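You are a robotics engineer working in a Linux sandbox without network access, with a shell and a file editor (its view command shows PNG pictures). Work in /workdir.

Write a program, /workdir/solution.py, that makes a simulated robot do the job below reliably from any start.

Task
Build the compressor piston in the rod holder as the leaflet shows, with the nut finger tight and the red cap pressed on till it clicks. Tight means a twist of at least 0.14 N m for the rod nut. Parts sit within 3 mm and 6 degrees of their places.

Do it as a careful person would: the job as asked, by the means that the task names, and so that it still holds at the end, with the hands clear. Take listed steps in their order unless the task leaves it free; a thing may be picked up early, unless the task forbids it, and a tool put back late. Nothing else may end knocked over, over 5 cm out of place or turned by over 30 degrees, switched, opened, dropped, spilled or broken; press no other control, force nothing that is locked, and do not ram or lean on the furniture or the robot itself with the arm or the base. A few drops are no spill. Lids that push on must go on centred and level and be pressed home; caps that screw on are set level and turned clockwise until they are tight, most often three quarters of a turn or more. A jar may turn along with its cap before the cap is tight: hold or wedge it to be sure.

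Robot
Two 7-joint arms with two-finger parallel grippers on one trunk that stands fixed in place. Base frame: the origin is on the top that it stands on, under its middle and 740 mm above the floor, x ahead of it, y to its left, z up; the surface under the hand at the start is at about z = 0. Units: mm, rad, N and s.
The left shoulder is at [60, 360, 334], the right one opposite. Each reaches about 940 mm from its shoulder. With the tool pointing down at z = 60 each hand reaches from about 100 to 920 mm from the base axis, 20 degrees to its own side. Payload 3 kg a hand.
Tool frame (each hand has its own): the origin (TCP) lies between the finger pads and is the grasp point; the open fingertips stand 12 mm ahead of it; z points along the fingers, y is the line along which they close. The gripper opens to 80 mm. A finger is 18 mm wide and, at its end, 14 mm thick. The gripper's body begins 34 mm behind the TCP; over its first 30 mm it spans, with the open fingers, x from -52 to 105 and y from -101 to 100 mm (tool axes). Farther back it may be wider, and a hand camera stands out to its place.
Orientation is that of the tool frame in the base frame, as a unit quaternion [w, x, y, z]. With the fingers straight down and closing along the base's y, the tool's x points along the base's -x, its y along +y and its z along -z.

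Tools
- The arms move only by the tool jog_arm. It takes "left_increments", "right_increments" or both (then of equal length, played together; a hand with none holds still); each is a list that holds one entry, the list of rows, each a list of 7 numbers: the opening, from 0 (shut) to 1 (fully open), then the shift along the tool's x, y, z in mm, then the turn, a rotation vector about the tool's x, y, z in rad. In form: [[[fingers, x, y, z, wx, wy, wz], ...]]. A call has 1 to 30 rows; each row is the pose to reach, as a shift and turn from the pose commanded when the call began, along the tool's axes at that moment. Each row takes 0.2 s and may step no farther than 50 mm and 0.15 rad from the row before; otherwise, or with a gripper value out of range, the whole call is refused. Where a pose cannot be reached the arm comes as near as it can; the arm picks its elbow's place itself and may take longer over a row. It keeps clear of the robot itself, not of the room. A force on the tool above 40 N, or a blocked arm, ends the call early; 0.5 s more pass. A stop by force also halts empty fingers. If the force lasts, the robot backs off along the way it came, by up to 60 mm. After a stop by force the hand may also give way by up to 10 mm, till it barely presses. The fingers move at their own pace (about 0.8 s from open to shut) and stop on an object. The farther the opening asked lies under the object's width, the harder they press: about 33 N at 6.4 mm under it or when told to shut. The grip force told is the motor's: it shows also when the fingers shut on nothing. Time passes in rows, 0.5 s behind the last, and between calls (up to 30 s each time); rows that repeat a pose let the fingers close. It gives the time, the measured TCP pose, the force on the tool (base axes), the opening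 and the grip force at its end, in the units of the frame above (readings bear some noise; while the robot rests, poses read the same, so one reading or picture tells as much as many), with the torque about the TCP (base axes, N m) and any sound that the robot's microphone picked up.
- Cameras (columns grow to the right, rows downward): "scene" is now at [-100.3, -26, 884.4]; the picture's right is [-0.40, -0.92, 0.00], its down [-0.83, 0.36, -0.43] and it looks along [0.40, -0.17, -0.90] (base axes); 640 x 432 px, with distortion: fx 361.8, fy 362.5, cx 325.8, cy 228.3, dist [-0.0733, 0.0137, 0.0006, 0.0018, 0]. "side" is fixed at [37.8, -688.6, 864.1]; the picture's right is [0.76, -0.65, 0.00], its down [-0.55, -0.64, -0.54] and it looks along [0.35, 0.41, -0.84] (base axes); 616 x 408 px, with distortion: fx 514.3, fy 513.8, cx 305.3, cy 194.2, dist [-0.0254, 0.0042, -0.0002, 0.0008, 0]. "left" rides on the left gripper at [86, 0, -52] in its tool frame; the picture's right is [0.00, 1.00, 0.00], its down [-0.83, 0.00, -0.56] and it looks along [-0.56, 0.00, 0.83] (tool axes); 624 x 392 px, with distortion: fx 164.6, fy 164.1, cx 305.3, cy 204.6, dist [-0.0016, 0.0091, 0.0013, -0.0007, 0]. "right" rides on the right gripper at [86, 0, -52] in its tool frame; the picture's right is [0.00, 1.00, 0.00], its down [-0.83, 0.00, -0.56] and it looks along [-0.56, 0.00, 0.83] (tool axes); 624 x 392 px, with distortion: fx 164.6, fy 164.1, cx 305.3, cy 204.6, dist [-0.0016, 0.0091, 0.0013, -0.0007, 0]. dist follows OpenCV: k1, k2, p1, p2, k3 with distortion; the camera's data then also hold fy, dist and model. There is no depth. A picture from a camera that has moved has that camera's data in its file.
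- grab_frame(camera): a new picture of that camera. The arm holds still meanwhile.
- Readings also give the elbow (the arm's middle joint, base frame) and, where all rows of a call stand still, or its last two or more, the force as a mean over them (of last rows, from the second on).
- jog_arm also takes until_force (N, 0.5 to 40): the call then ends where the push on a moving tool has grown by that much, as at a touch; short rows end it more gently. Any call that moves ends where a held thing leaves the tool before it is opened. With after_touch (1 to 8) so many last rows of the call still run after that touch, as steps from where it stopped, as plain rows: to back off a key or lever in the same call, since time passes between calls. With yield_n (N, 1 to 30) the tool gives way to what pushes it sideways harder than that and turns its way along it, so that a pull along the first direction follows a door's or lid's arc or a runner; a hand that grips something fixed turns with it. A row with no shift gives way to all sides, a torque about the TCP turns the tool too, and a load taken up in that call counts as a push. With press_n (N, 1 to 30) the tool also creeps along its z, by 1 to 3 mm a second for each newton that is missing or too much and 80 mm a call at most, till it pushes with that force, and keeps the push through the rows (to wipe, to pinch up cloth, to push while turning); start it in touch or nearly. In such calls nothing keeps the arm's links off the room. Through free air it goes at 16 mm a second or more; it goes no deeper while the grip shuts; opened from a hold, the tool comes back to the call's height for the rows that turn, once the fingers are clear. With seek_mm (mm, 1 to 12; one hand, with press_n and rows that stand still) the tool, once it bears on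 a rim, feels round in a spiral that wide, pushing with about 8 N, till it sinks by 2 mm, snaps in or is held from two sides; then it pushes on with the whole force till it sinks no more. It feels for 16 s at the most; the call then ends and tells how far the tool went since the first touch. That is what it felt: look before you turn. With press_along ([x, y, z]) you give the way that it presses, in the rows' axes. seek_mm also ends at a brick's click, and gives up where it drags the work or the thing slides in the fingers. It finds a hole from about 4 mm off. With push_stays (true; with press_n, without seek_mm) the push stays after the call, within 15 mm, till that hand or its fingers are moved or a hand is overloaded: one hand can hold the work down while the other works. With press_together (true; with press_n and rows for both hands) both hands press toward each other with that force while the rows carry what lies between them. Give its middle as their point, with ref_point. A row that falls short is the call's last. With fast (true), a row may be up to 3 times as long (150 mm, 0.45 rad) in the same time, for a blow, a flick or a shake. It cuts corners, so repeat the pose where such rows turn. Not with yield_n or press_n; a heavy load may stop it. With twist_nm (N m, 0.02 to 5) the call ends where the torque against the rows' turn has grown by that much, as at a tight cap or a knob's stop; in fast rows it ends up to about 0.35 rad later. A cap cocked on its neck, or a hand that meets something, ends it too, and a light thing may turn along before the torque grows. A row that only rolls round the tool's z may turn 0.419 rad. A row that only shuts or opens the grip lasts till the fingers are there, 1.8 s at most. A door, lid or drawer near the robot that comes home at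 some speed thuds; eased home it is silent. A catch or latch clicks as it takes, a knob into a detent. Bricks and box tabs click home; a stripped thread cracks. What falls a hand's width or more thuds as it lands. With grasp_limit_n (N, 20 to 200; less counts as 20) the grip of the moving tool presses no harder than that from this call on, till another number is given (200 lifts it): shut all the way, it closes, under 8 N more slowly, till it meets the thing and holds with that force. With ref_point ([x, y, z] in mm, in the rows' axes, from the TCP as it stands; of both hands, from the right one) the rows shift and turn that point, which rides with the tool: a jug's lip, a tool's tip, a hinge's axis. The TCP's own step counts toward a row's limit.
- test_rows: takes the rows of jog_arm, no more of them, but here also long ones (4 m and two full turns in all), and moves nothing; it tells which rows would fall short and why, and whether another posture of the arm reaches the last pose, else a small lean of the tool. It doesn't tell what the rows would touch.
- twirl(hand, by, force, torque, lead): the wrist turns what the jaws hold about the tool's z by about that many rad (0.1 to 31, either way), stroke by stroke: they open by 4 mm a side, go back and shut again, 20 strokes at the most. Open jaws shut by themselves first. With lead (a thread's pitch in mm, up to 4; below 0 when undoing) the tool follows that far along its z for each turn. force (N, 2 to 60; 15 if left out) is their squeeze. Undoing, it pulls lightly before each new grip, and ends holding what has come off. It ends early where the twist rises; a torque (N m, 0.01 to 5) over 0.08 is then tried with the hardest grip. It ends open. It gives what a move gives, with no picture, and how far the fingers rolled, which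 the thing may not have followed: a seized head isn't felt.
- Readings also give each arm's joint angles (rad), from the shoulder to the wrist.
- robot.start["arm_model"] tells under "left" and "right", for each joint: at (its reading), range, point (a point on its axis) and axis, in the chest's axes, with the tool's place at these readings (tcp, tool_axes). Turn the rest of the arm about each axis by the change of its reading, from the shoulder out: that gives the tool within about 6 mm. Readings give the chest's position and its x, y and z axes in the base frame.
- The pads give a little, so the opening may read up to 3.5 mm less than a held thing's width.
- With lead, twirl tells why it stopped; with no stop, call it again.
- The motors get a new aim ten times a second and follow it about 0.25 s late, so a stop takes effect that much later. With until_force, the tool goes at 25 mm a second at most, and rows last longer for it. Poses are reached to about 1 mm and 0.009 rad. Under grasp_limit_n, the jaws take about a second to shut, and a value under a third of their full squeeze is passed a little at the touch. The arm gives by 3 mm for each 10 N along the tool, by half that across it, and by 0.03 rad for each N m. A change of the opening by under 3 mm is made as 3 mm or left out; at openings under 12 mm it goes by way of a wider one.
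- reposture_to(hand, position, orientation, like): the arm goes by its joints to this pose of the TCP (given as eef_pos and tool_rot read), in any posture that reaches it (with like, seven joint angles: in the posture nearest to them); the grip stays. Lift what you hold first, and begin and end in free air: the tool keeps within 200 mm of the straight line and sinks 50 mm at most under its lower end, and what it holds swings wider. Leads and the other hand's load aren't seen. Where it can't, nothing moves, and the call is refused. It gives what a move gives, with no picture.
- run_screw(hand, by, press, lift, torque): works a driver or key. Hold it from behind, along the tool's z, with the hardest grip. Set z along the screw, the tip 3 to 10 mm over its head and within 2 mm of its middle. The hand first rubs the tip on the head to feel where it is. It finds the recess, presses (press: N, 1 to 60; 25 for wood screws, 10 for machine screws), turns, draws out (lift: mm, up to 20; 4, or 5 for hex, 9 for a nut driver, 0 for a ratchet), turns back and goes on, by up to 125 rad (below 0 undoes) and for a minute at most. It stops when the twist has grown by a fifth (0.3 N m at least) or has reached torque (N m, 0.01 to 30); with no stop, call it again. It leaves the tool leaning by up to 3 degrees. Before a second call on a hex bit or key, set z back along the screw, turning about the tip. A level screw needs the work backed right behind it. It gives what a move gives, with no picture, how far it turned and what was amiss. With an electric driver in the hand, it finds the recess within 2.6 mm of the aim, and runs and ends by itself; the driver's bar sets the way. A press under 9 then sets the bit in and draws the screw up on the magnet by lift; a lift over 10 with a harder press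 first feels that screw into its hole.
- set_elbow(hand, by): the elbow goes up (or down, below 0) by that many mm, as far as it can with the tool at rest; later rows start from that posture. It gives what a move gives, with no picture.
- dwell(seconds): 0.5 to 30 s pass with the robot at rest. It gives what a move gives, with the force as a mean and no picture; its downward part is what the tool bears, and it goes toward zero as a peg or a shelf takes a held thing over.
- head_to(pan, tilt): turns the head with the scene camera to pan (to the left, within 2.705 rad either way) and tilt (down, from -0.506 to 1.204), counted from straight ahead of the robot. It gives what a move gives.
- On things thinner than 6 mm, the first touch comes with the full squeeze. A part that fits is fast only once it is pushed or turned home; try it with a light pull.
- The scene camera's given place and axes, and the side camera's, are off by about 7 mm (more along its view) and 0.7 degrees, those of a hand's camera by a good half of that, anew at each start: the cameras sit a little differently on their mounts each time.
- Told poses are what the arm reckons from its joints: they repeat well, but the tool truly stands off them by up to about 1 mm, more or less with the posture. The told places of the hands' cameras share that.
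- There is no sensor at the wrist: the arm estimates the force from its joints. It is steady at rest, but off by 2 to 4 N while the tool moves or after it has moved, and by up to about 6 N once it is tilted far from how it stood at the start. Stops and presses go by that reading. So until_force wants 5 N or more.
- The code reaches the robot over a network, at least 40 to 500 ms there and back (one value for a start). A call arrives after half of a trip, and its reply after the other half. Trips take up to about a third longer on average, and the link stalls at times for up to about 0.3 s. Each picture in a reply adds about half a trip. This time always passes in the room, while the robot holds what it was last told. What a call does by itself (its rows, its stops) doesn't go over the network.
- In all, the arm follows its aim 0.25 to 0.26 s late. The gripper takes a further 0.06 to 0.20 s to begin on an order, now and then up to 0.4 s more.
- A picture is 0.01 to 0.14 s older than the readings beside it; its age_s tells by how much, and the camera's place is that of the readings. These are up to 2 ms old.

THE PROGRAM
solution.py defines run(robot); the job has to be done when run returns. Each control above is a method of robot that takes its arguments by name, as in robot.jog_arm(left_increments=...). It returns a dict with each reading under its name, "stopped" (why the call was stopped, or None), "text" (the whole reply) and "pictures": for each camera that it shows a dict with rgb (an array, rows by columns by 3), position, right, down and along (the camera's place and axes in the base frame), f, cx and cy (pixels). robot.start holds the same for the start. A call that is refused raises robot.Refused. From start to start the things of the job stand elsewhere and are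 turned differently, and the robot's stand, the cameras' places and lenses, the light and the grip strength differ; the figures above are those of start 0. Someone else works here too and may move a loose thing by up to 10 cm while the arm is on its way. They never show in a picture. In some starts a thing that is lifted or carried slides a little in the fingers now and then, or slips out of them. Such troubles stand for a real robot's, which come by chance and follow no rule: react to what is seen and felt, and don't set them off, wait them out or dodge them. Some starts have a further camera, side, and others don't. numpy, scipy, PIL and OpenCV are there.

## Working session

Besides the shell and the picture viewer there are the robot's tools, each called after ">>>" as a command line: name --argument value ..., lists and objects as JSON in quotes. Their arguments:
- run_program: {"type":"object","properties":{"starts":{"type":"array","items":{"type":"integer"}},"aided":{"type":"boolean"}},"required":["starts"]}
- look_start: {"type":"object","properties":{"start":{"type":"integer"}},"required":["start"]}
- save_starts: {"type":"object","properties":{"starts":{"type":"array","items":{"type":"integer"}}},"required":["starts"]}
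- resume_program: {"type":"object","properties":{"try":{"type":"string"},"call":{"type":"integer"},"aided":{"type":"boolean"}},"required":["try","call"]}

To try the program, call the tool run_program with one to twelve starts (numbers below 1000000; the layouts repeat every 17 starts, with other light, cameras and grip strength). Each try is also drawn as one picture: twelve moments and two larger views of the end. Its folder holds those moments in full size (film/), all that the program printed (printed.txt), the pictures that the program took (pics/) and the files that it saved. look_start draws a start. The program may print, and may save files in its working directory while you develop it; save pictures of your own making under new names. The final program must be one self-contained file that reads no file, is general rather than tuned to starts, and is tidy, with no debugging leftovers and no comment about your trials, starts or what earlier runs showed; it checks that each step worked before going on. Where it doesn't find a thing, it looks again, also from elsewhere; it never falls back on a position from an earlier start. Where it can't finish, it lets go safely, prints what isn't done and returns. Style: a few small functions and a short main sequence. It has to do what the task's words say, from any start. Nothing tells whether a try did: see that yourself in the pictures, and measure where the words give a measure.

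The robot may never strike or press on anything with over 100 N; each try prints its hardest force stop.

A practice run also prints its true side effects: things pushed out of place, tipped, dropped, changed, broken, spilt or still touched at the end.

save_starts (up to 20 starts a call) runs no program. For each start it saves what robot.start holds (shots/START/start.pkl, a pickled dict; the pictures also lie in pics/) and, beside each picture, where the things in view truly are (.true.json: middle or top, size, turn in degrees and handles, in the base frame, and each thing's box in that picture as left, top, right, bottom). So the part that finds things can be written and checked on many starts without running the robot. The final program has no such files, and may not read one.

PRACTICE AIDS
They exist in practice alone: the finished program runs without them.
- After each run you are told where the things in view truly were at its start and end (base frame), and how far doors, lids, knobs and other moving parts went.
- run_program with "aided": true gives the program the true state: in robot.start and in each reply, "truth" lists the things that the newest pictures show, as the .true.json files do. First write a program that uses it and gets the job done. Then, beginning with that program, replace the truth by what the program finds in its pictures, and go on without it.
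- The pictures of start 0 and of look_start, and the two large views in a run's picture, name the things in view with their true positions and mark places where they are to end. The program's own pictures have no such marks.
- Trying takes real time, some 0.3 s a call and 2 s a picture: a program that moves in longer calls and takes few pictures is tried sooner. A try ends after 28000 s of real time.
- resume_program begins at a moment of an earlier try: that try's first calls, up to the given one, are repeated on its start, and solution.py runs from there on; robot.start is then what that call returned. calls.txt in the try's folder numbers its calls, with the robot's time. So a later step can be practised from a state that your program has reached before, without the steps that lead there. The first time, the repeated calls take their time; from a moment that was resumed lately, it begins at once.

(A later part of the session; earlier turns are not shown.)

```bash
cd /workdir; sed -n 420,545p dev/s4_job.py; cat dev/inject.py dev/shim.py
```

```text
        routes = [[back_off(way[self.found_lying], aside), *way] for way in map(self.way_to_seat, yaws)]
        yaw = arm.approach(routes, bench.blocks(stack=False))[0, 3]
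        if self.kind == 'rod':
            self.gauge()
        self.aim()
        if keyed:
            yaw += wrap(bench.stack[3] - self.held.yaw - yaw, np.pi)
        self.lower(yaw)
        if self.kind == 'cap':
            arm.move(arm.pose - [0, 0, 10, 0, 0], step=2, until_force=18)
        if self.kind == 'top plate':
            error = wrap(arm.holder[3] - self.held.yaw - arm.pose[3], np.pi)
            note('  align', error)
            arm.go(at_height(self.way_to_seat(arm.pose[3] + error)[-1], arm.pose[2]))
            bench.stack = arm.holder
        self.let_go()

    def let_go(self):
        self.held = None
        self.arm.grip(self.hold.opening)
        self.arm.leave()

    def tighten(self):
        """Take the nut from above and turn it down its thread till the twist rises."""
        arm, z = self.arm, THREAD_START if self.high is None else self.step.z + self.high
        arm.opening = self.hold.opening
        routes = [[pose_at(self.seat(), height, yaw) for height in (ABOVE, z + 15)] for yaw in YAWS]
        arm.go(arm.approach(routes, self.bench.blocks(stack=False))[-1], step=6, until_force=10)
        for _ in range(3):
            angle = np.clip((arm.position[2] - self.step.z - 12.5) * 2 * np.pi / 1.75, 3, 20)
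            arm.read(arm.robot.twirl(hand=arm.side, by=float(angle), lead=1.75, torque=0.25))
            note('  twirl', arm.position, arm.reply['stopped'])
            if arm.reply['stopped']:
                break
        self.tight = 'twist' in (arm.reply['stopped'] or '')
        self.let_go()

    def deliver(self):
        """Bring the part onto its seat or, if it lies awkwardly, to where it can be taken properly."""
        if self.kind != 'nut' or self.high is None:
            if not self.held:
                self.pick()
            if self.hold.leans is MAKESHIFT:
                return self.move_aside()
            if self.kind == 'rod' and self.found_lying:
                return self.stow()
            self.place()
        if self.kind == 'nut':
            self.tighten()

    def recover(self):
        """After a mishap, keep hold of the part only if it is still between the fingers."""
        if self.held:
            self.arm.grip(0)
        if not self.held or not self.has_grip():
            self.let_go()

    def is_seated(self):
        """Press on the part's top with the fingertips, and feel whether it is there and all the way down."""
        arm, hold, slanted = self.arm, HOLDS[self.kind], self.kind not in LYING
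        if self.held or not self.offered:
            return False
        top, tip = self.step.z + height_of(self.kind), (-9 if slanted else hold.point[0], 0, 12)
        touches = [pose_at(self.seat(), top, yaw, 0.72 * slanted, tip) for yaw in self.yaws_at_stack()]
        arm.opening = 0 if self.kind in SOLID else max(hold.width - 6, 15)
        touch = arm.approach([[at_height(t, CARRY), t] for t in touches], self.bench.blocks(stack=False))[-1]
        high = arm.touch_down(touch, 6, 9, 25 if self.kind == 'cap' else 8)
        note('  pat', high, arm.reply['stopped'], arm.sounds)
        arm.leave()
        self.offered = high > -2.5
        self.high = high if self.offered else None
        return self.offered and high < 1.8 and (self.tight or self.kind != 'nut')


def build_in(bench, step):
    """Get one part onto its seat, going on from wherever a mishap leaves it."""
    errand = Errand(bench, step)
    note('STEP', *step)
    for _ in range(8):
        try:
            if errand.is_seated():
                return bench.built.append(step)
            errand.deliver()
        except Trouble as trouble:
            print(f'{step.kind}: {trouble}')
            note('TROUBLE', trouble)
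            with suppress(Trouble):
                errand.recover()
    if errand.held:
        errand.move_aside()
    raise Trouble(f'the {step.kind} could not be seated')


def find_holder(robot, arms):
    """The holder's rough place from the head's camera; if it does not show, with the arms aside and the head turned."""
    picture = robot.start['pictures']['scene']
    for pan in (0.4, -0.4, 0.0, None):
        score, where = Plan([Picture(picture, np.zeros(6))], 0).oblong('holder', 110, 60, np.radians([-120, -90, -60, 0]))
        if score > 0.4:
            return where
        if pan is None:
            raise Trouble('the rod holder is nowhere to be seen')
        for arm in arms:
            arm.park([WALL])
        robot.head_to(pan=pan, tilt=1.12)
        picture = robot.grab_frame(camera='scene')['pictures']['scene']


def run(robot):
    steps, arms = list(STEPS), [Arm(robot, 'right'), Arm(robot, 'left')]
    try:
        middle = find_holder(robot, arms)[1]
        bench = Bench(arms if middle < 0 else arms[::-1], middle)
        bench.survey()
        while steps:
            build_in(bench, steps[0])
            steps.pop(0)
        bench.arm.rise(330)
        print('The piston is built' + ('.' if 'snap' in bench.arm.sounds else ', but the cap was not heard to click.'))
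    except Trouble as trouble:
        print(f'Stopped: {trouble}. Not built in: {", ".join(step.kind for step in steps) or "nothing"}.')

# ---- development only: opens the fingers on purpose, to practise finding dropped parts
import random
_LAST = 1
_CHANCE = {'rod': 1, 'dowel pin': 0.6, 'washer': 0.6, 'nut': 0.6, 'cap': 0.6, None: 0.2}
_pick = Errand.pick
def _dropping_pick(self):
    first = not hasattr(self, '_seen'); self._seen = True
    _pick(self)
    if not hasattr(random, '_seeded'): random.seed(int(abs(self.bench.stack[0] * 1e4))); random._seeded = True
    if first and random.random() < _CHANCE.get(self.kind, _CHANCE[None]):
        arm = self.arm; up = at_height(arm.pose, CARRY)
        out = self.bench.stack[:2] + 75 * (arm.pose[:2] - self.bench.stack[:2]) / gap(arm.pose, self.bench.stack)
        if random.random() < 0.4: corners = [up]
        else: arm.leave(); corners = [np.r_[out, CARRY, arm.pose[3:]]]
        poses = arm.path([arm.pose, *corners], 40, 0.125); poses = np.r_[poses, poses[-1:], poses[-1:]][:28]
        k = random.randrange(max(1, len(poses) - 2))
        rows = arm.rows(poses[:k + 3])
        for r in rows[arm.side + '_increments'][0][k:]: r[0] = min(1, (arm.width + 12) / 80)
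        arm.read(arm.robot.jog_arm(**rows)); arm.robot.dwell(seconds=1)
        raise Trouble('TEST DROP at %s' % arm.position.round())
Errand.pick = _dropping_pick
_build_in = build_in
def build_in(bench, step):
    if len(bench.built) >= _LAST: raise Trouble('TEST END')
    _build_in(bench, step)


# ---- development only: logs every call and keeps every picture
import pickle as _pickle, traceback as _tb, time as _time
class _Log:
    def __init__(s, robot):
        s.robot = robot; s.start = robot.start; s.Refused = robot.Refused; s.n = 0; s.f = open('log.txt', 'w'); s.last = robot.start
        _pickle.dump({k: v for k, v in robot.start.items()}, open('start.pkl', 'wb'))
    def __getattr__(s, name):
        def call(**kw):
            s.n += 1
            side = kw.get('hand') or (kw.get('camera') if kw.get('camera') in ('left', 'right') else 'left' if 'left_increments' in kw else 'right')
            extra = {k: (np.round(v, 2).tolist() if isinstance(v, (list, float)) else v) for k, v in kw.items() if 'incr' not in k and k not in ('position', 'orientation', 'hand')}
            who = '/'.join(f.name for f in _tb.extract_stack()[:-1] if 'solution' in f.filename and f.name not in ('run', 'move', '<listcomp>', '<lambda>', '_run'))
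            try: r = getattr(s.robot, name)(**kw)
            except s.Refused as e:
                s.n -= 1
                print('REFUSED', name, side, extra, e, file=s.f, flush=True); raise
            if name == 'grab_frame':
                l = s.last
                _pickle.dump(dict(pic=r['pictures'][kw['camera']], p=np.array(l[side + '_eef_pos']), R=Rotation.from_quat(np.roll(l[side + '_tool_rot'], -1)).as_matrix(), w=l[side + '_gripper_width'], truth=r.get('truth'), who=who), open('p%03d.pkl' % s.n, 'wb'))
                print(s.n, 'PIC', who, file=s.f, flush=True)
            elif 'time' in r and side + '_eef_pos' in r:
                s.last = r
                known = ('time', 'left_', 'right_', 'chest', 'head', 'left joints', 'right joints', 'stops so', 'stopped in')
                rest = [l for l in r['text'].split('\n') if not l.startswith(known)]
                print(s.n, name, side[0], who, 't', r['time'], 'p', r[side + '_eef_pos'], 'w', r[side + '_gripper_width'], 'F', r[side + '_ft_force'],
                      'q', np.round(r[side + '_joint angles'], 2).tolist(), extra or '', ' | '.join(rest), file=s.f, flush=True)
            elif 'every row is in reach' not in r['text']: print(s.n, name, extra, r['text'][:300], file=s.f, flush=True)
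            return r
        return call
_run = run
def note(*a):
    print(*[np.round(x, 2).tolist() if isinstance(x, (np.ndarray, float, np.floating)) else x for x in a], file=_LOG.f, flush=True)
def run(robot):
    global _LOG
    _LOG = _Log(robot); t = _time.process_time()
    _run(_LOG)
    print('robot time', _LOG.last['time'], 'calls', _LOG.n, 'cpu', round(_time.process_time() - t))
```

```bash
cd /workdir; cat dev/s1_geom.py dev/s3_motion.py
```

```text
"""Builds the compressor piston in its rod holder, with one arm and that arm's camera.

Lengths are mm and angles rad, in the base frame unless said otherwise. A pose is
(x, y, z, yaw, lean): the tool's place, and its wrist leaning by `lean` toward `yaw`.
Discs are held at a slant, so that the rod can pass through them and clear the hand.
"""
from collections import namedtuple
from contextlib import suppress
from copy import copy

import cv2
import numpy as np
from scipy.optimize import differential_evolution, least_squares
from scipy.spatial.transform import Rotation


class Trouble(Exception):
    """A step could not be done."""


class NoWay(Trouble):
    """The arm cannot get there."""


# ---------------------------------------------------------------- geometry

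def turn(axis, angle):
    """Rotation matrices about the x, y or z axis (0, 1, 2)."""
    angle = np.asarray(angle, float)
    i, j = (axis + 1) % 3, (axis + 2) % 3
    matrix = np.zeros(angle.shape + (3, 3))
    matrix[..., axis, axis] = 1
    matrix[..., i, i] = matrix[..., j, j] = np.cos(angle)
    matrix[..., j, i], matrix[..., i, j] = np.sin(angle), -np.sin(angle)
    return matrix


def attitude(yaw, lean):
    return turn(2, yaw) @ turn(1, np.asarray(lean) + np.pi)


def wrap(angle, period=2 * np.pi):
    return (angle + period / 2) % period - period / 2


def heading(yaw):
    return np.array([np.cos(yaw), np.sin(yaw)])


def gap(one, other):
    """How far apart two places are, seen from above."""
    return np.linalg.norm(one[:2] - other[:2])


def pose_at(place, z, yaw, lean=0.0, point=(0, 0, 0)):
    """The pose that brings a point of the tool frame to a place and height."""
    return np.r_[np.r_[place[:2], z] - attitude(yaw, lean) @ point, yaw, lean]


def back_off(pose, distance):
    """A pose shifted toward the wrist, from which the camera sees past the fingers."""
    return pose + np.r_[distance * heading(pose[3]), 0, 0, 0]


def at_height(pose, z):
    pose = np.array(pose, float)
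    pose[..., 2] = z
    return pose


# An obstacle is an upright prism on the table: a rectangle, grown by a radius.
Block = namedtuple('Block', 'x y top radius yaw half_length half_width', defaults=(0, 0, 0, 0))


def distance_to(block, points):
    local = (points - [block.x, block.y, block.top]) @ turn(2, block.yaw)
    beside = np.maximum(np.abs(local[..., :2]) - [block.half_length, block.half_width], 0)
    beside = np.maximum(np.linalg.norm(beside, axis=-1) - block.radius, 0)
    return np.hypot(beside, np.maximum(local[..., 2], 0))


def corners_of(block):
    ways = heading((np.arange(16) + 0.5) * np.pi / 8).T
    rim = (np.sign(ways) * [block.half_length, block.half_width] + block.radius * ways) @ turn(2, block.yaw)[:2, :2].T
    return np.array([(block.x + x, block.y + y, z) for x, y in rim for z in (0, block.top)])


# ---------------------------------------------------------------- the arm

SHOULDERS = {'left': np.array([60.0, 360, 334]), 'right': np.array([60.0, -360, 334])}
SIGNS = {'left': np.array([-1, 1, -1, 1, -1, 1, -1]), 'right': np.ones(7)}
LINKS = np.array([(0, 0, 0), (0, 0, 0), (0, 0, 316), (82.5, 0, 0), (-82.5, 0, 384), (0, 0, 0), (-88, 0, 207)])
LOWEST = np.array([-2.862, -1.727, -2.862, 0.45, -2.862, -0.575, -3.647])
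HIGHEST = np.array([2.862, 1.727, 2.862, 3.036, 2.862, 3.124, 2.076])
HOME = np.array([0.2, -0.35, 0, 2.2, 0, 1.3, -0.2])
BALLS = np.array(  # the right arm as spheres: link, x, y, z, radius; the left one is its mirror image
    [(0, 0, 0, -290, 80), (0, 0, 0, -200, 65), (0, 0, -20, -130, 60), (0, 0, -60, -60, 58), (0, 0, -65, 0, 62),
     (1, 0, 65, 0, 62), (1, 0, 55, 70, 58), (1, 0, 0, 140, 60), (2, 0, 0, -100, 60), (2, 40, 35, -45, 58),
     (2, 82.5, 55, 0, 58), (3, 0, -55, 0, 58), (3, -45, -35, 50, 58), (3, -82.5, 0, 110, 60), (4, 0, 0, -220, 60),
     (4, 0, 45, -160, 45), (4, 0, 80, -110, 36), (4, 0, 85, -60, 36), (4, 0, 75, 0, 54), (5, 0, 0, 0, 54),
     (5, -45, 0, 0, 50), (5, -88, 0, -35, 48), (5, -88, 0, 25, 47), (6, 0, 0, -140, 46), (6, -42, -42, -140, 30),
     (6, -42, 42, -140, 30), (6, 0, 0, -105, 34), (6, -40, 0, -66, 21), (6, 92, 0, -64, 21)]
    + [(6, x, y, z, r) for y in range(-81, 82, 27) for x, z, r in ((0, -56, 26), (-14, -92, 24), (14, -92, 24))])
MAST = np.c_[np.linspace((10, 0, 0), (-100, 0, 885), 12), np.full(12, 60)]
WALL = Block(1000, 0, 450, 0, 0, 300, 2000)
CARRY = 255  # height of the tool from which a held part clears the rod


def frames(side, joints):
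    """Origin and axes of each link; the last is the tool."""
    joints = joints * SIGNS[side]
    origin, axes, found = SHOULDERS[side], np.eye(3), []
    for k, link in enumerate(LINKS):
        origin = origin + axes @ link
        axes = axes @ turn(1 if k % 2 else 2, joints[..., k])
        found.append((origin, axes))
    return found


def spheres(side, joints, balls):
    links, mirror = frames(side, joints), [1, SIGNS[side][0], 1]
    return np.stack([links[int(b[0])][0] + links[int(b[0])][1] @ (b[1:4] * mirror) for b in balls], -2)


def follow(side, joints, paths):
    """The joint angles with which the arm follows each path, and by how much it falls short."""
    joints, trail, short = np.tile(joints, (len(paths), 1)), [], 0
    for poses in np.swapaxes(paths, 0, 1):
        for _ in range(2):
            links = frames(side, joints)
            tool, axes = links[-1]
            twist = Rotation.from_matrix(attitude(poses[:, 3], poses[:, 4]) @ axes.transpose(0, 2, 1)).as_rotvec()
            error = np.c_[(poses[:, :3] - tool) / 300, twist]
            pivots = [a[:, :, 1 if k % 2 else 2] * SIGNS[side][k] for k, (_, a) in enumerate(links)]
            jacobian = np.stack([np.c_[np.cross(a, tool - o) / 300, a] for a, (o, _) in zip(pivots, links)], -1)
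            weights = np.linalg.solve(jacobian @ jacobian.transpose(0, 2, 1) + 1e-4 * np.eye(6), error[..., None])
            joints = joints + np.clip((weights * jacobian).sum(1), -0.5, 0.5)
        trail.append(joints)
        short = np.maximum(short, np.linalg.norm(error, axis=1))
    return np.stack(trail, 1), short


class Arm:
    def __init__(self, robot, side):
        self.robot, self.side, self.opening, self.pose = robot, side, 80.0, np.zeros(5)
        self.other, self.way_in, self.bumps, self.sounds = 'left' if side == 'right' else 'right', None, [], ''
        self.mount, self.holder = np.zeros(6), None  # its camera's true seat, and the holder's place by its reckoning
        self.read(robot.start)

    def read(self, reply, trust=1.0):
        """Take in a reply, and draw the pose believed to be commanded toward the measured one."""
        self.reply = reply
        self.position = np.array(reply[self.side + '_eef_pos'])
        self.axes = Rotation.from_quat(np.roll(reply[self.side + '_tool_rot'], -1)).as_matrix()
        self.joints = np.array(reply[self.side + '_joint angles'])
        self.width = reply[self.side + '_gripper_width']
        self.sounds += reply.get('heard') or ''
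        if trust < 1:
            place, axes = self.pose[:3], attitude(*self.pose[3:])
            twist = Rotation.from_matrix(self.axes @ axes.T).as_rotvec()
            self.aim = place + trust * (self.position - place), Rotation.from_rotvec(trust * twist).as_matrix() @ axes
        else:
            yaw = self.pose[3] + wrap(np.arctan2(-self.axes[0, 1], self.axes[1, 1]) - self.pose[3])
            lean = np.arctan2(-self.axes[:2, 2] @ heading(yaw), -self.axes[2, 2])
            self.pose, self.aim = np.r_[self.position, yaw, lean], (self.position, self.axes)

    def look(self):
        picture = Picture(self.robot.grab_frame(camera=self.side)['pictures'][self.side], self.mount)
        rows, columns = np.ogrid[:len(picture.clear), :picture.clear.shape[1]]
        rows, columns = rows - picture.data['cy'], columns - picture.data['cx']
        picture.clear[(rows > 50) & (np.abs(columns) < 0.6 * rows)] = 0  # the fingers, when they are shut
        return picture

    def path(self, corners, step, swing):
        """Poses from corner to corner, on arcs round the shoulder; works on many routes at once."""
        corners, shoulder = np.array(corners, float), SHOULDERS[self.side][:2]
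        x, y = np.moveaxis(corners[..., :2] - shoulder, -1, 0)
        corners[..., 0], corners[..., 1] = np.hypot(x, y), np.unwrap(np.arctan2(y, x))
        legs = []
        for a, b in zip(np.moveaxis(corners, -2, 0), np.moveaxis(corners, -2, 0)[1:]):
            change = np.moveaxis(b - a, -1, 0)
            length = np.linalg.norm([change[0], change[1] * np.maximum(a, b)[..., 0], change[2]], axis=0)
            count = int(max(length.max() / step, np.hypot(*change[3:]).max() / swing)) + 1
            legs.append(np.linspace(a, b, count + 1, axis=-2)[..., 1:, :])
        poses = np.concatenate(legs, -2)
        poses[..., :2] = shoulder + poses[..., :1] * np.moveaxis(heading(poses[..., 1]), 0, -1)
        return poses

    def rows(self, poses):
        place, axes = self.aim
        turns = Rotation.from_matrix(axes.T @ attitude(poses[:, 3], poses[:, 4])).as_rotvec()
        rows = np.c_[np.full(len(poses), self.opening / 80), (poses[:, :3] - place) @ axes, turns]
        return {self.side + '_increments': [rows.tolist()]}

    def move(self, *corners, step=40, **options):
        """Go through these poses; tell why the arm stopped before the last, or None."""
        poses = self.path([self.pose, *corners], step, 0.125)
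        poses = np.r_[poses, poses[-1:]]
        for part in np.array_split(poses, len(poses) // 24 + 1):
            reply = self.robot.jog_arm(**self.rows(part), **options)
            self.pose = part[-1]
            short = np.linalg.norm(reply[self.side + '_eef_pos'] - self.pose[:3]) > 8
            if reply['stopped'] or short:
                self.read(reply)
                return reply['stopped'] or 'it fell short'
            self.read(reply, 0.3)
        return None

    def go(self, *corners, watch=False, **options):
        """Go through these poses or fail; with `watch`, later routes shun the pose at which the arm meets something."""
        stop = self.move(*corners, **options)
        if stop and watch and 'left the tool' not in stop:
            self.bumps.append(self.pose)
        if stop:
            raise Trouble('the arm stopped: ' + stop)

    def grip(self, opening):
        self.opening = opening
        self.move(self.pose)

    def rise(self, z=CARRY, step=40):
        if self.pose[2] < z - 1:
            self.go(at_height(self.pose, z), step=step)

    def touch_down(self, pose, near, depth, force=8):
        """Go down through a pose till the tool bears, slowest from `near` over it; tell how high over it that was."""
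        heights = np.r_[near:near - 14:-1, near - 14:-depth:-2.5]
        self.move(*(pose + [0, 0, z, 0, 0] for z in heights[heights > -depth]), step=6, until_force=force)
        return self.position[2] - pose[2]

    def strain(self, routes, blocks):
        """How near each route comes to the joints' limits, the robot and the room; infinite if it is barred."""
        paths = self.path(routes, 70, 0.25)
        joints, short = follow(self.side, self.joints, paths)
        slack = np.minimum(joints - LOWEST, HIGHEST - joints).min(-1)
        cost = np.full(len(routes), np.inf)
        able = (short < 0.08) & (slack.min(1) > 0.02)
        for bump in self.bumps:
            able &= np.hypot(np.linalg.norm(paths[..., :3] - bump[:3], axis=-1), 80 * wrap(paths[..., 3] - bump[3])).min(1) > 45
        if not able.any():
            return cost
        joints, slack = joints[able], slack[able]
        fingers = [(6, x, side * (self.opening / 2 + 7), z, 8) for side in (-1, 1) for x in (-4, 4) for z in (6, -15)]
        balls = np.r_[BALLS, fingers]
        centres, radii = spheres(self.side, joints, balls), balls[:, 4]
        padded = radii + 8 * (balls[:, 0] < 6)  # the arm's links are less well known than the hand
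        room = np.min([(distance_to(block, centres[:, :, 8:]) - padded[8:]).min((1, 2)) for block in blocks], 0)
        others = np.c_[spheres(self.other, np.array(self.reply[self.other + '_joint angles']), BALLS), BALLS[:, 4] + 20]
        fixed = np.r_[MAST, others[:12]]
        gaps = [(np.linalg.norm(centres[:, :, 8:] - b[:3], axis=-1) - radii[8:] - b[3]).min((1, 2)) for b in fixed]
        gaps += [(np.linalg.norm(centres[:, :, 18:] - centres[:, :, k:k + 1], axis=-1) - radii[18:] - radii[k]).min((1, 2))
                 for k in range(8)]
        robot = np.min(gaps + [centres[:, :, 8:21, 2].min((1, 2)) - 100], 0)
        lack = np.maximum(0, [2 - room / 12, 1 - robot / 50, 1 - slack.min(1) / 0.4, 1 - slack[:, -1] / 0.7])
        travel = np.abs(np.diff(joints, axis=1)).sum((1, 2)) + 2 * np.abs(joints[:, -1, 2])
        cost[able] = np.where((room > 3) & (robot > 10), (lack ** 2).sum(0) + 0.03 * travel, np.inf)
        return cost

    def reaches(self, route):
        poses = self.path(route, 70, 0.25)
        poses = poses[np.unique(np.linspace(0, len(poses) - 1, 30).round().astype(int))]
        return 'every row is in reach' in self.robot.test_rows(**self.rows(poses))['text']

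    def go_home(self):
        """Unwind the arm, high over the table."""
        outward = self.pose[:2] - SHOULDERS[self.side][:2]
        inward = outward * min(0, 560 / np.linalg.norm(outward) - 1)
        self.move(at_height(self.pose, max(self.pose[2], 400)) + np.r_[inward, 0, 0, 0])
        place, axes = frames(self.side, HOME)[-1]
        orientation = np.roll(Rotation.from_matrix(axes).as_quat(), 1)
        with suppress(self.robot.Refused):
            self.read(self.robot.reposture_to(hand=self.side, position=place.tolist(), orientation=orientation.tolist(),
                                              like=HOME.tolist()))

    def choose(self, routes, blocks, penalties=0.0, limit=np.inf):
        """The best of these routes from where the tool is; None if all are barred."""
        routes = np.array([[self.pose, *route] for route in routes])
        cost = self.strain(routes, blocks) + penalties
        return next((routes[k, 1:] for k in np.argsort(cost)[:6] if cost[k] < limit and self.reaches(routes[k])), None)

    def crossings(self, route):
        """The ways over the table to a route's start: turning left or right; low, high, or coming in from outside."""
        swing = wrap(route[0, 3] - self.pose[3])
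        outward = route[0, :2] - SHOULDERS[self.side][:2]
        for way in (swing, swing - np.copysign(2 * np.pi, swing)):
            goals = route + [0, 0, 0, self.pose[3] + way - route[0, 3], 0]
            for z, out in ((CARRY, 0), (CARRY + 100, 0), (CARRY, 140)):
                ends = np.array([self.pose, goals[0] + np.r_[outward * out / np.linalg.norm(outward), 0, 0, 0]])
                yield [*at_height(ends, np.maximum(ends[:, 2], z)), *goals]

    def leave(self):
        """Go up to the carrying height, the way that the tool came down."""
        way_in, self.way_in = self.way_in, None
        if way_in is not None and self.pose[2] < 95:
            self.go(at_height(self.pose, max(self.pose[2], way_in[2, 2])), np.r_[way_in[1, :3], self.pose[3:]])
        self.rise()

    def approach(self, choices, blocks, penalties=0.0):
        """Cross over to the first pose of the best of these routes, and return that route."""
        self.leave()
        penalties = np.repeat(penalties + np.zeros(len(choices)), 6)
        for limit in (3, np.inf):
            route = self.choose([way for c in np.array(choices) for way in self.crossings(c)], blocks, penalties, limit)
            if route is not None:
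                self.way_in = route
                self.go(*route[:3], watch=True)
                return route[2:]
            if limit < np.inf:
                self.go_home()
        raise NoWay('the hand finds no way there')

    def park(self, blocks):
        """Swing out of the way of the other arm."""
        shoulder = SHOULDERS[self.side][:2]
        outward = np.sign(shoulder[1])
        self.approach([[pose_at(shoulder + 440 * heading(outward), 430, outward * yaw)] for yaw in (0, 0.8, 1.6)], blocks)
```

```bash
cd /workdir; cat dev/s2_vision.py
```

```text
# ---------------------------------------------------------------- the things

# A shape is a list of upright prisms, each solid or a hole. With 40 sides a prism is a cylinder.
Prism = namedtuple('Prism', 'bottom top length width sides x solid', defaults=(4, 0, True))


def disc(bottom, top, diameter, x=0, solid=True):
    return Prism(bottom, top, diameter, diameter, 40, x, solid)


def plate(flange, height, step, holes=False):
    bores = [disc(0, height, size, x, False) for size, x in ((12.8, 0), (7.2, -17), (7.2, 17))]
    return [disc(0, flange, 54), disc(flange, height, step), *bores[:3 if holes else 1]]


SHAPES = {
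    'holder': [Prism(0, 8.5, 109, 60), Prism(8.5, 44, 60, 52), Prism(42, 44, 20.5, 15.6, solid=False),
               Prism(10, 42, 16.5, 11.6, solid=False)],
    'rack': [Prism(0, 9.5, 164, 63.5, x=52.3), disc(9.5, 36, 32), disc(9.5, 36, 17, solid=False),
             disc(9.5, 17, 13.7, 50), disc(9.5, 17, 13.7, 80), disc(9.5, 18, 17, 112)],
    'rod': [Prism(0, 35, 16, 11), disc(35, 63, 16), disc(63, 70, 30), disc(70, 185, 12)],
    'bottom plate': plate(8, 20, 46),
    'ring carrier': plate(5, 13.5, 42),
    'band carrier': plate(5, 17, 46, True),
    'top plate': plate(10, 10, 54, True)[:1] + plate(10, 10, 54, True)[2:],
    'rider band': [disc(0, 12, 56), disc(0, 12, 47, solid=False)],
    'scraper ring': [disc(0, 8, 56), disc(0, 8, 43.5, solid=False)],
    'sealing ring': [disc(0, 8, 56), disc(0, 8, 43.5, solid=False)],
    'dowel pin': [disc(0.8, 20.4, 5.8)],
    'washer': [disc(0, 4, 23.5), disc(0, 4, 13, solid=False)],
    'nut': [Prism(0, 12, 19, 19, 6), disc(0, 12, 12, solid=False)],
    'cap': [disc(0, 12.3, 19), disc(12.3, 14, 16.5), disc(0, 9, 12, solid=False)],
}
SYMMETRY = {'band carrier': np.pi, 'top plate': np.pi, 'nut': np.pi / 3}  # parts whose yaw matters
ONE_WAY_UP = ('rod', 'bottom plate', 'ring carrier', 'band carrier', 'cap')


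def height_of(kind):
    return max(p.top for p in SHAPES[kind])


def size_of(kind):
    return max(height_of(kind), SHAPES[kind][0].length)


def assembly(members):
    """One shape from parts given as kind, x and z; what comes later in the list fills the holes of what came before."""
    return [p._replace(x=p.x + x, bottom=p.bottom + z, top=p.top + z) for kind, x, z in members for p in SHAPES[kind]]


def is_inside(shape, points):
    filled = np.zeros(points.shape[:-1], bool)
    for p in shape:
        flat = (points[..., :2] - [p.x, 0]) / [p.length / 2, p.width / 2]
        reach = (flat @ heading(np.arange(p.sides) * 2 * np.pi / p.sides)).max(-1)
        within = (reach < (0.99 if p.solid else 1.01)) & (points[..., 2] > p.bottom) & (points[..., 2] < p.top)
        filled = filled | within if p.solid else filled & ~within
    return filled


def visible_edges(shape, eye):
    """Short pieces of the edges and outlines that can be seen from a point, in the shape's own frame."""
    pieces = []
    for p in shape:
        angles = (np.arange(p.sides + 1) - 0.5) * 2 * np.pi / p.sides
        rim = [p.x, 0] + heading(angles).T / np.cos(np.pi / p.sides) * [p.length / 2, p.width / 2]
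        levels = (p.bottom, p.top) if p.solid or p.bottom == 0 else (p.top,)
        lines = [(np.r_[a, z], np.r_[b, z]) for z in levels for a, b in zip(rim, rim[1:])]
        if p.sides == 40 and p.length < 28:
            lines = lines[::2 if p.length > 9 else 4]
        if p.solid:
            bearings = np.angle((rim - eye[:2]) @ [1, 1j] / (([p.x, 0] - eye[:2]) @ [1, 1j]))
            lines += [(np.r_[c, p.bottom], np.r_[c, p.top]) for c in rim[[bearings.argmin(), bearings.argmax()]]]
        for a, b in lines:
            ends = np.linspace(a, b, int(np.linalg.norm(b - a) / 5) + 2)
            pieces += zip(ends, ends[1:])
    pieces = np.array(pieces)
    middles = pieces.mean(1, keepdims=True)
    rays = (eye - middles) / np.linalg.norm(eye - middles, axis=-1, keepdims=True)
    return pieces[~is_inside(shape, middles + rays * np.geomspace(0.6, 150, 24)[:, None]).any(1)]


def placed(points, where):
    """Points of a shape that is at `where`: its foot's x, y and z, its yaw, and its pitch toward that yaw."""
    return points @ (turn(2, where[3]) @ turn(1, where[4])).T + where[:3]


def resting(kind, place, yaw, pitch):
    """Where a part is whose middle is over a place and whose lowest point is on the table."""
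    lowest = min(z * np.cos(pitch) - p.length / 2 * abs(np.sin(pitch)) for p in SHAPES[kind] for z in p[:2])
    return np.r_[place[:2] - heading(yaw) * np.sin(pitch) * height_of(kind) / 2, -lowest, yaw, pitch]


# ---------------------------------------------------------------- seeing

def sample(image, pixels):
    """An image's values at pixels given as column + i row; zero outside it."""
    flat = pixels.reshape(len(pixels), -1)
    values = cv2.remap(image, flat.real.astype(np.float32), flat.imag.astype(np.float32), cv2.INTER_LINEAR)
    return values.reshape(pixels.shape + image.shape[2:])


def ramp(values, low, high):
    return np.clip((values - low) / (high - low), 0, 1)


def colour_masks(colours):
    """How well each pixel matches the bare table, the fixtures and each kind of part."""
    light, warm, green = np.moveaxis(colours, -1, 0).astype(np.float32)
    usual = cv2.medianBlur(np.uint8(np.clip(128 + 100 * light, 0, 255)), 71) / np.float32(100) - 1.28
    light = light - np.clip(usual, -0.35, 0.25)
    bare = 1 - ramp(np.linalg.norm([light / 0.35, warm / 0.25, green / 0.15], axis=0), 0.45, 1)
    grey = (1 - bare) * ramp(warm, 0.6, 0.45) * ramp(np.abs(green), 0.1, 0.06)
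    yellow = ramp(warm, 0.3, 0.55) * ramp(green, 0.02, 0.08)
    return dict.fromkeys(SHAPES, grey) | {
        'bare': bare, 'grey': grey, 'rod': grey * ramp(warm, 0.03, 0.2), 'nut': yellow, 'scraper ring': yellow,
        'holder': ramp(green, 0.06, 0.14) * ramp(warm, 0.45, 0.3),
        'cream': ramp(light, 0, 0.2) * ramp(warm, 0.12, 0.22) * ramp(warm, 0.75, 0.6),
        'cap': ramp(green, -0.12, -0.22),
        'rider band': ramp(warm, 0.2, 0.35) * ramp(green, 0.03, -0.02) * ramp(light, 0.2, 0),
        'sealing ring': ramp(light, -0.15, -0.4) * ramp(warm, 0.3, 0.2)}


class Picture:
    def __init__(self, data, mount):
        """`mount` is the camera's shift and turn from where it is told to be; it may be refined later."""
        self.data, self.mount = data, mount
        self.origin = np.array(data['position'], float)
        self.axes = np.array([data['right'], data['down'], data['along']], float)
        rgb = cv2.GaussianBlur(data['rgb'].astype(np.float32), (0, 0), 0.6)
        slopes = cv2.Scharr(rgb, -1, 1, 0, scale=1 / 32) + 1j * cv2.Scharr(rgb, -1, 0, 1, scale=1 / 32)
        edges = (slopes ** 2).sum(-1)
        edges /= cv2.dilate(np.abs(edges), np.ones((3, 3))) + 15
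        self.edges = np.dstack([edges.real, edges.imag])
        colours = np.log(rgb + 8) @ np.float32([[1 / 3, 1, -0.5], [1 / 3, 0, 1], [1 / 3, -1, -0.5]])
        table = colours[..., 1] < np.percentile(colours[..., 1], 40)
        self.colours = colours - np.median(colours[table], 0)  # light, warm and green, compared with the table
        self.clear = np.ones(rgb.shape[:2], np.float32)

    def seen_from(self, pose):
        """The same picture in a level frame that stands at the tool and shares its yaw."""
        other = copy(self)
        other.origin, other.axes = (self.origin - pose[:3]) @ turn(2, pose[3]), self.axes @ turn(2, pose[3])
        return other

    def only(self, kind):
        """The same picture with only those edges that border on this part's colour."""
        other = copy(self)
        other.edges = self.edges * cv2.dilate(colour_masks(self.colours)[kind], np.ones((5, 5)))[..., None]
        return other

    def past(self, bodies):
        """An image that is one where the table can be seen past the fingers and these bodies, given by their corners."""
        clear = self.clear.copy()
        for corners in bodies:
            pixels = self.project(corners)
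            cv2.fillConvexPoly(clear, cv2.convexHull(np.int32(np.c_[pixels.real, pixels.imag])), 0)
        return cv2.erode(clear, np.ones((5, 5)))[..., None].repeat(3, -1)

    def project(self, points, mount=None):
        mount = self.mount if mount is None else mount
        seen = ((points - self.origin) @ self.axes.T - mount[:3]) @ Rotation.from_rotvec(mount[3:]).as_matrix()
        spot = (seen[..., 0] + 1j * seen[..., 1]) / np.maximum(seen[..., 2], 1)
        k1, k2, p1, p2, k3 = self.data.get('dist', np.zeros(5))
        r2, skew = np.minimum(np.abs(spot) ** 2, 6), p2 + 1j * p1
        spot = spot * (1 + r2 * (k1 + r2 * (k2 + r2 * k3))) + 2 * r2 * skew + spot ** 2 * np.conj(skew)
        column = self.data['cx'] + self.data['f'] * spot.real
        return column + 1j * (self.data['cy'] + self.data.get('fy', self.data['f']) * spot.imag)

    def edges_of(self, shape, where):
        return visible_edges(shape, (self.origin - where[:3]) @ turn(2, where[3]) @ turn(1, where[4]))

    def match(self, pieces, span):
        """Slide these edges by up to `span` pixels to where the picture shows them, then each one on its own.

        Gives the pixels found, the directions across them, their strengths, and the strengths before the own slides.
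        """
        ends = self.project(pieces)
        spots, across = ends.mean(1)[:, None], 1j * np.exp(1j * np.angle(np.diff(ends)))

        def strength(pixels):
            return (sample(self.edges, pixels) @ [1, 1j] * np.conj(across) ** 2).real

        steps = np.arange(-span, span + 1)
        shifts = (steps + 1j * steps[:, None]).ravel()
        spots = spots + shifts[strength(spots + shifts).sum(0).argmax()]
        profile = strength(spots + across * np.arange(-2, 3))
        peak = (profile[:, 1:4] * [0.8, 1, 0.8]).argmax(1)
        before, top, after = (profile[np.arange(len(peak)), peak + k] for k in range(3))
        offset = peak - 1 + np.clip((after - before) / np.maximum(4 * top - 2 * before - 2 * after, 0.01), -1, 1)
        return spots[:, 0] + across[:, 0] * offset, across[:, 0], np.clip(top, 0, 1), profile[:, 2]


Fit = namedtuple('Fit', 'where share score')


def judge(pictures, shape, where, span=0):
    """How well the pictures show a shape there: the share of its edges seen, and those seen less those missed."""
    seen = np.concatenate([p.match(placed(p.edges_of(shape, where), where), span)[3] for p in pictures]).clip(0, 1)
    return Fit(where, seen.mean(), (seen - 0.3).sum())


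def fit(pictures, shape, guess, spread, span, mount_spread=np.zeros(6)):
    """Move a shape from a guess till its edges lie on those in the pictures; may also refine the camera's mount."""
    mount = pictures[0].mount
    start, spread = np.r_[guess, mount], np.r_[spread, mount_spread]
    scale, steps = np.diag(spread)[spread > 0], np.zeros((spread > 0).sum())
    where = start[:5]
    for slide in (span, min(span, 2), 0, 0):
        edges = [p.edges_of(shape, where) for p in pictures]
        found = [p.match(placed(e, where), slide) for p, e in zip(pictures, edges)]

        def misfit(steps):
            state = start + steps @ scale
            errors = [((p.project(placed(e.mean(1), state), state[5:]) - spots) / across).real * strength / 0.4
                      for p, e, (spots, across, strength, _) in zip(pictures, edges, found)]
            return np.concatenate(errors + [steps])

        steps = least_squares(misfit, steps, loss='soft_l1', xtol=1e-3).x
        where, mount[:] = np.split(start + steps @ scale, [5])
    return judge(pictures, shape, where)


def locate(pictures, kind, guess, span):
    """Fit a level part near a guess, whatever its yaw."""
    shape, spread = SHAPES[kind], [10, 10, 0, 0.2 * (kind in SYMMETRY), 0]
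    best = fit(pictures, shape, guess, spread, span)
    if kind in SYMMETRY:
        turned = [judge(pictures, shape, best.where + [0, 0, 0, a, 0]) for a in np.arange(0, SYMMETRY[kind], 0.13)]
        best = fit(pictures, shape, max(turned, key=lambda f: f.score).where, spread, 1)
    return best


def locate_rod(pictures, place):
    """Fit the rod near a place, however it may have fallen; it is so shiny that its silhouette tells more than its edges."""
    stations = [(z, 8 if z < 63 else 6) for z in range(3, 185, 7)] + [(66.5, 15)] * 3
    points = np.array([[[(0, side * (radius + out), z - 92) for side in (-1, 1)] for z, radius in stations]
                       + [[(0, 0, side * (92 + out)) for side in (-1, 1)]] * 2 for out in (-2.5, 3.5)])
    masks = [colour_masks(picture.colours)['rod'] for picture in pictures]

    def misfit(states):
        spots = np.einsum('nij,abcj->nabci', turn(2, states[3]) @ turn(1, states[4]), points) + states[:3].T[:, None, None, None]
        seen = np.mean([sample(mask, picture.project(spots)) for picture, mask in zip(pictures, masks)], 0)
        return (seen[:, 1] - seen[:, 0]).max(-1).mean(-1)

    def best(low, high):
        return differential_evolution(misfit, np.c_[low, high], popsize=40, maxiter=120, tol=0.002, seed=0, polish=False,
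                                      vectorized=True, updating='deferred')

    rough = min((best(np.r_[place - 70, 10, yaw, 0.7], np.r_[place + 70, 80, yaw + 0.8, 2.4]) for yaw in np.arange(4) * np.pi / 4),
                key=lambda result: result.fun).x
    ends, spread = [rough, np.r_[rough[:3], rough[3] + np.pi, np.pi - rough[4]]], np.array([12, 12, 8, 0.08, 0.15])
    result = min((best(end - spread, end + spread) for end in ends), key=lambda result: result.fun)
    return Fit(np.r_[placed(np.array([0, 0, -92]), result.x), result.x[3:]], -result.fun, -result.fun)


def locate_stray(pictures, kind, place):
    """Fit a part near a place, however it may have come to rest; level stances are the likelier ones."""
    if kind == 'rod':
        return locate_rod(pictures, place)
    pictures, shape, fits = [picture.only(kind) for picture in pictures], SHAPES[kind], []
    span = 10 + int(size_of(kind) / 5)
    for step in range(11 if kind in ONE_WAY_UP else 6):
        pitch, level = step * np.pi / 10, step % 5 == 0
        guesses = [resting(kind, place, yaw, pitch) for yaw in np.arange(0, 2 * np.pi, 0.3)]
        guess = max(guesses, key=lambda where: judge(pictures[:2], shape, where, span).score)
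        found = fit(pictures, shape, guess, [20, 20, 8, 0.3, 0.2 * (not level)], span)
        fits.append((found.score * (1 + 0.1 * level), found))
    where = max(fits, key=lambda pair: pair[0])[1].where
    on_table = resting(kind, place, *where[3:])[2]
    where[2] = on_table if where[2] < on_table + 3.5 else where[2]
    return fit(pictures, shape, where, [3, 3, 0, 0.05, 0], 2)


class Plan:
    """The table from above, blended from several pictures, in cells of 2 mm; what the bodies hide is left out."""

    def __init__(self, pictures, middle, bodies=()):
        self.grid = np.stack(np.meshgrid(np.arange(0, 680, 2), middle + np.arange(-620, 620, 2), 6, indexing='ij'), -1)[:, :, 0]
        total, weights = 0, 1e-9
        for picture in pictures:
            pixels = picture.project(self.grid)
            weight = sample(picture.past(bodies), pixels)
            weight /= 1 + (np.linalg.norm(self.grid[..., :2] - picture.origin[:2], axis=-1, keepdims=True) / 100) ** 4
            total, weights = total + weight * sample(picture.colours, pixels), weights + weight
        self.colours = total / weights
        self.masks = colour_masks(self.colours)

    def score(self, mask, inside, outside):
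        """For each cell, how well the mask fills one footprint round it and bare table another."""
        filled, bare = (cv2.filter2D(self.masks[name], -1, np.float32(kernel / kernel.sum()), borderType=cv2.BORDER_CONSTANT)
                        for name, kernel in ((mask, inside), ('bare', outside)))
        return filled * bare

    def peaks(self, score, least):
        peaks = (score == cv2.dilate(score, np.ones((17, 17)))) & (score > least)
        return [self.grid[i, j, :2] for i, j in np.argwhere(peaks)[np.argsort(-score[peaks])]]

    def rounds(self, mask, hole, radius):
        """The places of all round things of this colour and size, best first."""
        r = np.hypot(*np.mgrid[-50:51:2, -50:51:2])
        return self.peaks(self.score(mask, (r >= hole) & (r <= radius), (r < hole - 8) * 3 | (np.abs(r - radius - 10) < 5)), 0.7)

    def changes(self, earlier, kind):
        """The places at which something of this part's colour has turned up since an earlier plan, best first."""
        near = np.ones((3, 3))
        beyond = np.maximum(self.colours - cv2.dilate(earlier.colours, near), cv2.erode(earlier.colours, near) - self.colours)
        changed = ramp((beyond / [0.35, 0.25, 0.15]).max(-1), 0.25, 0.7) * self.masks[kind]
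        return self.peaks(cv2.GaussianBlur(changed, (0, 0), min(size_of(kind) / 5, 16)), 0.03)

    def oblong(self, mask, length, width, yaws, open_behind=False):
        """The best place and yaw for a rectangle of this colour, and its score."""
        reach, best = int(length / 4 + 20), (0, None)
        cells = np.moveaxis(np.mgrid[-reach:reach + 1, -reach:reach + 1], 0, -1) * 2.0
        for yaw in yaws:
            along, across = np.moveaxis(cells @ turn(2, yaw)[:2, :2], -1, 0)
            beyond = np.maximum(np.abs(along) - length / 2, np.abs(across) - width / 2)
            score = self.score(mask, beyond < 0, (beyond > 2) & (beyond < 16) & (across < (0 if open_behind else width)))
            if score.max() > best[0]:
                best = score.max(), np.r_[self.grid.reshape(-1, 3)[score.argmax(), :2], 0, yaw, 0]
        return best


def plate_face(pictures, place):
    """Whether a plate has dowel holes, how light it is, and its place and yaw."""
    angles = np.arange(36) * np.pi / 18
    circle = np.c_[heading(angles).T, np.zeros(36)]
    middles = np.r_[place, 14] + np.c_[np.mgrid[-13:14, -13:14].reshape(2, -1).T, np.zeros(27 * 27)]
    holes, lights = [], []
    for picture in pictures:
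        pixels = picture.project(np.r_[place, 14] + 45 * circle)
        if sample(np.ones_like(picture.colours), pixels).min() == 1:
            bore = middles[sample(picture.colours, picture.project(middles[:, None] + 4 * circle))[..., 0].mean(1).argmin()]
            light = sample(picture.colours, picture.project(bore + 17 * circle))[:, 0]
            holes.append(np.median(light) - np.maximum(light[:18], light[18:]))
            lights.append(np.median(light))
    holes = np.max(holes + [np.zeros(18)], 0)
    return holes.max() > 0.16, np.mean(lights or [1]), np.r_[place, 0, angles[holes.argmax()], 0]
```

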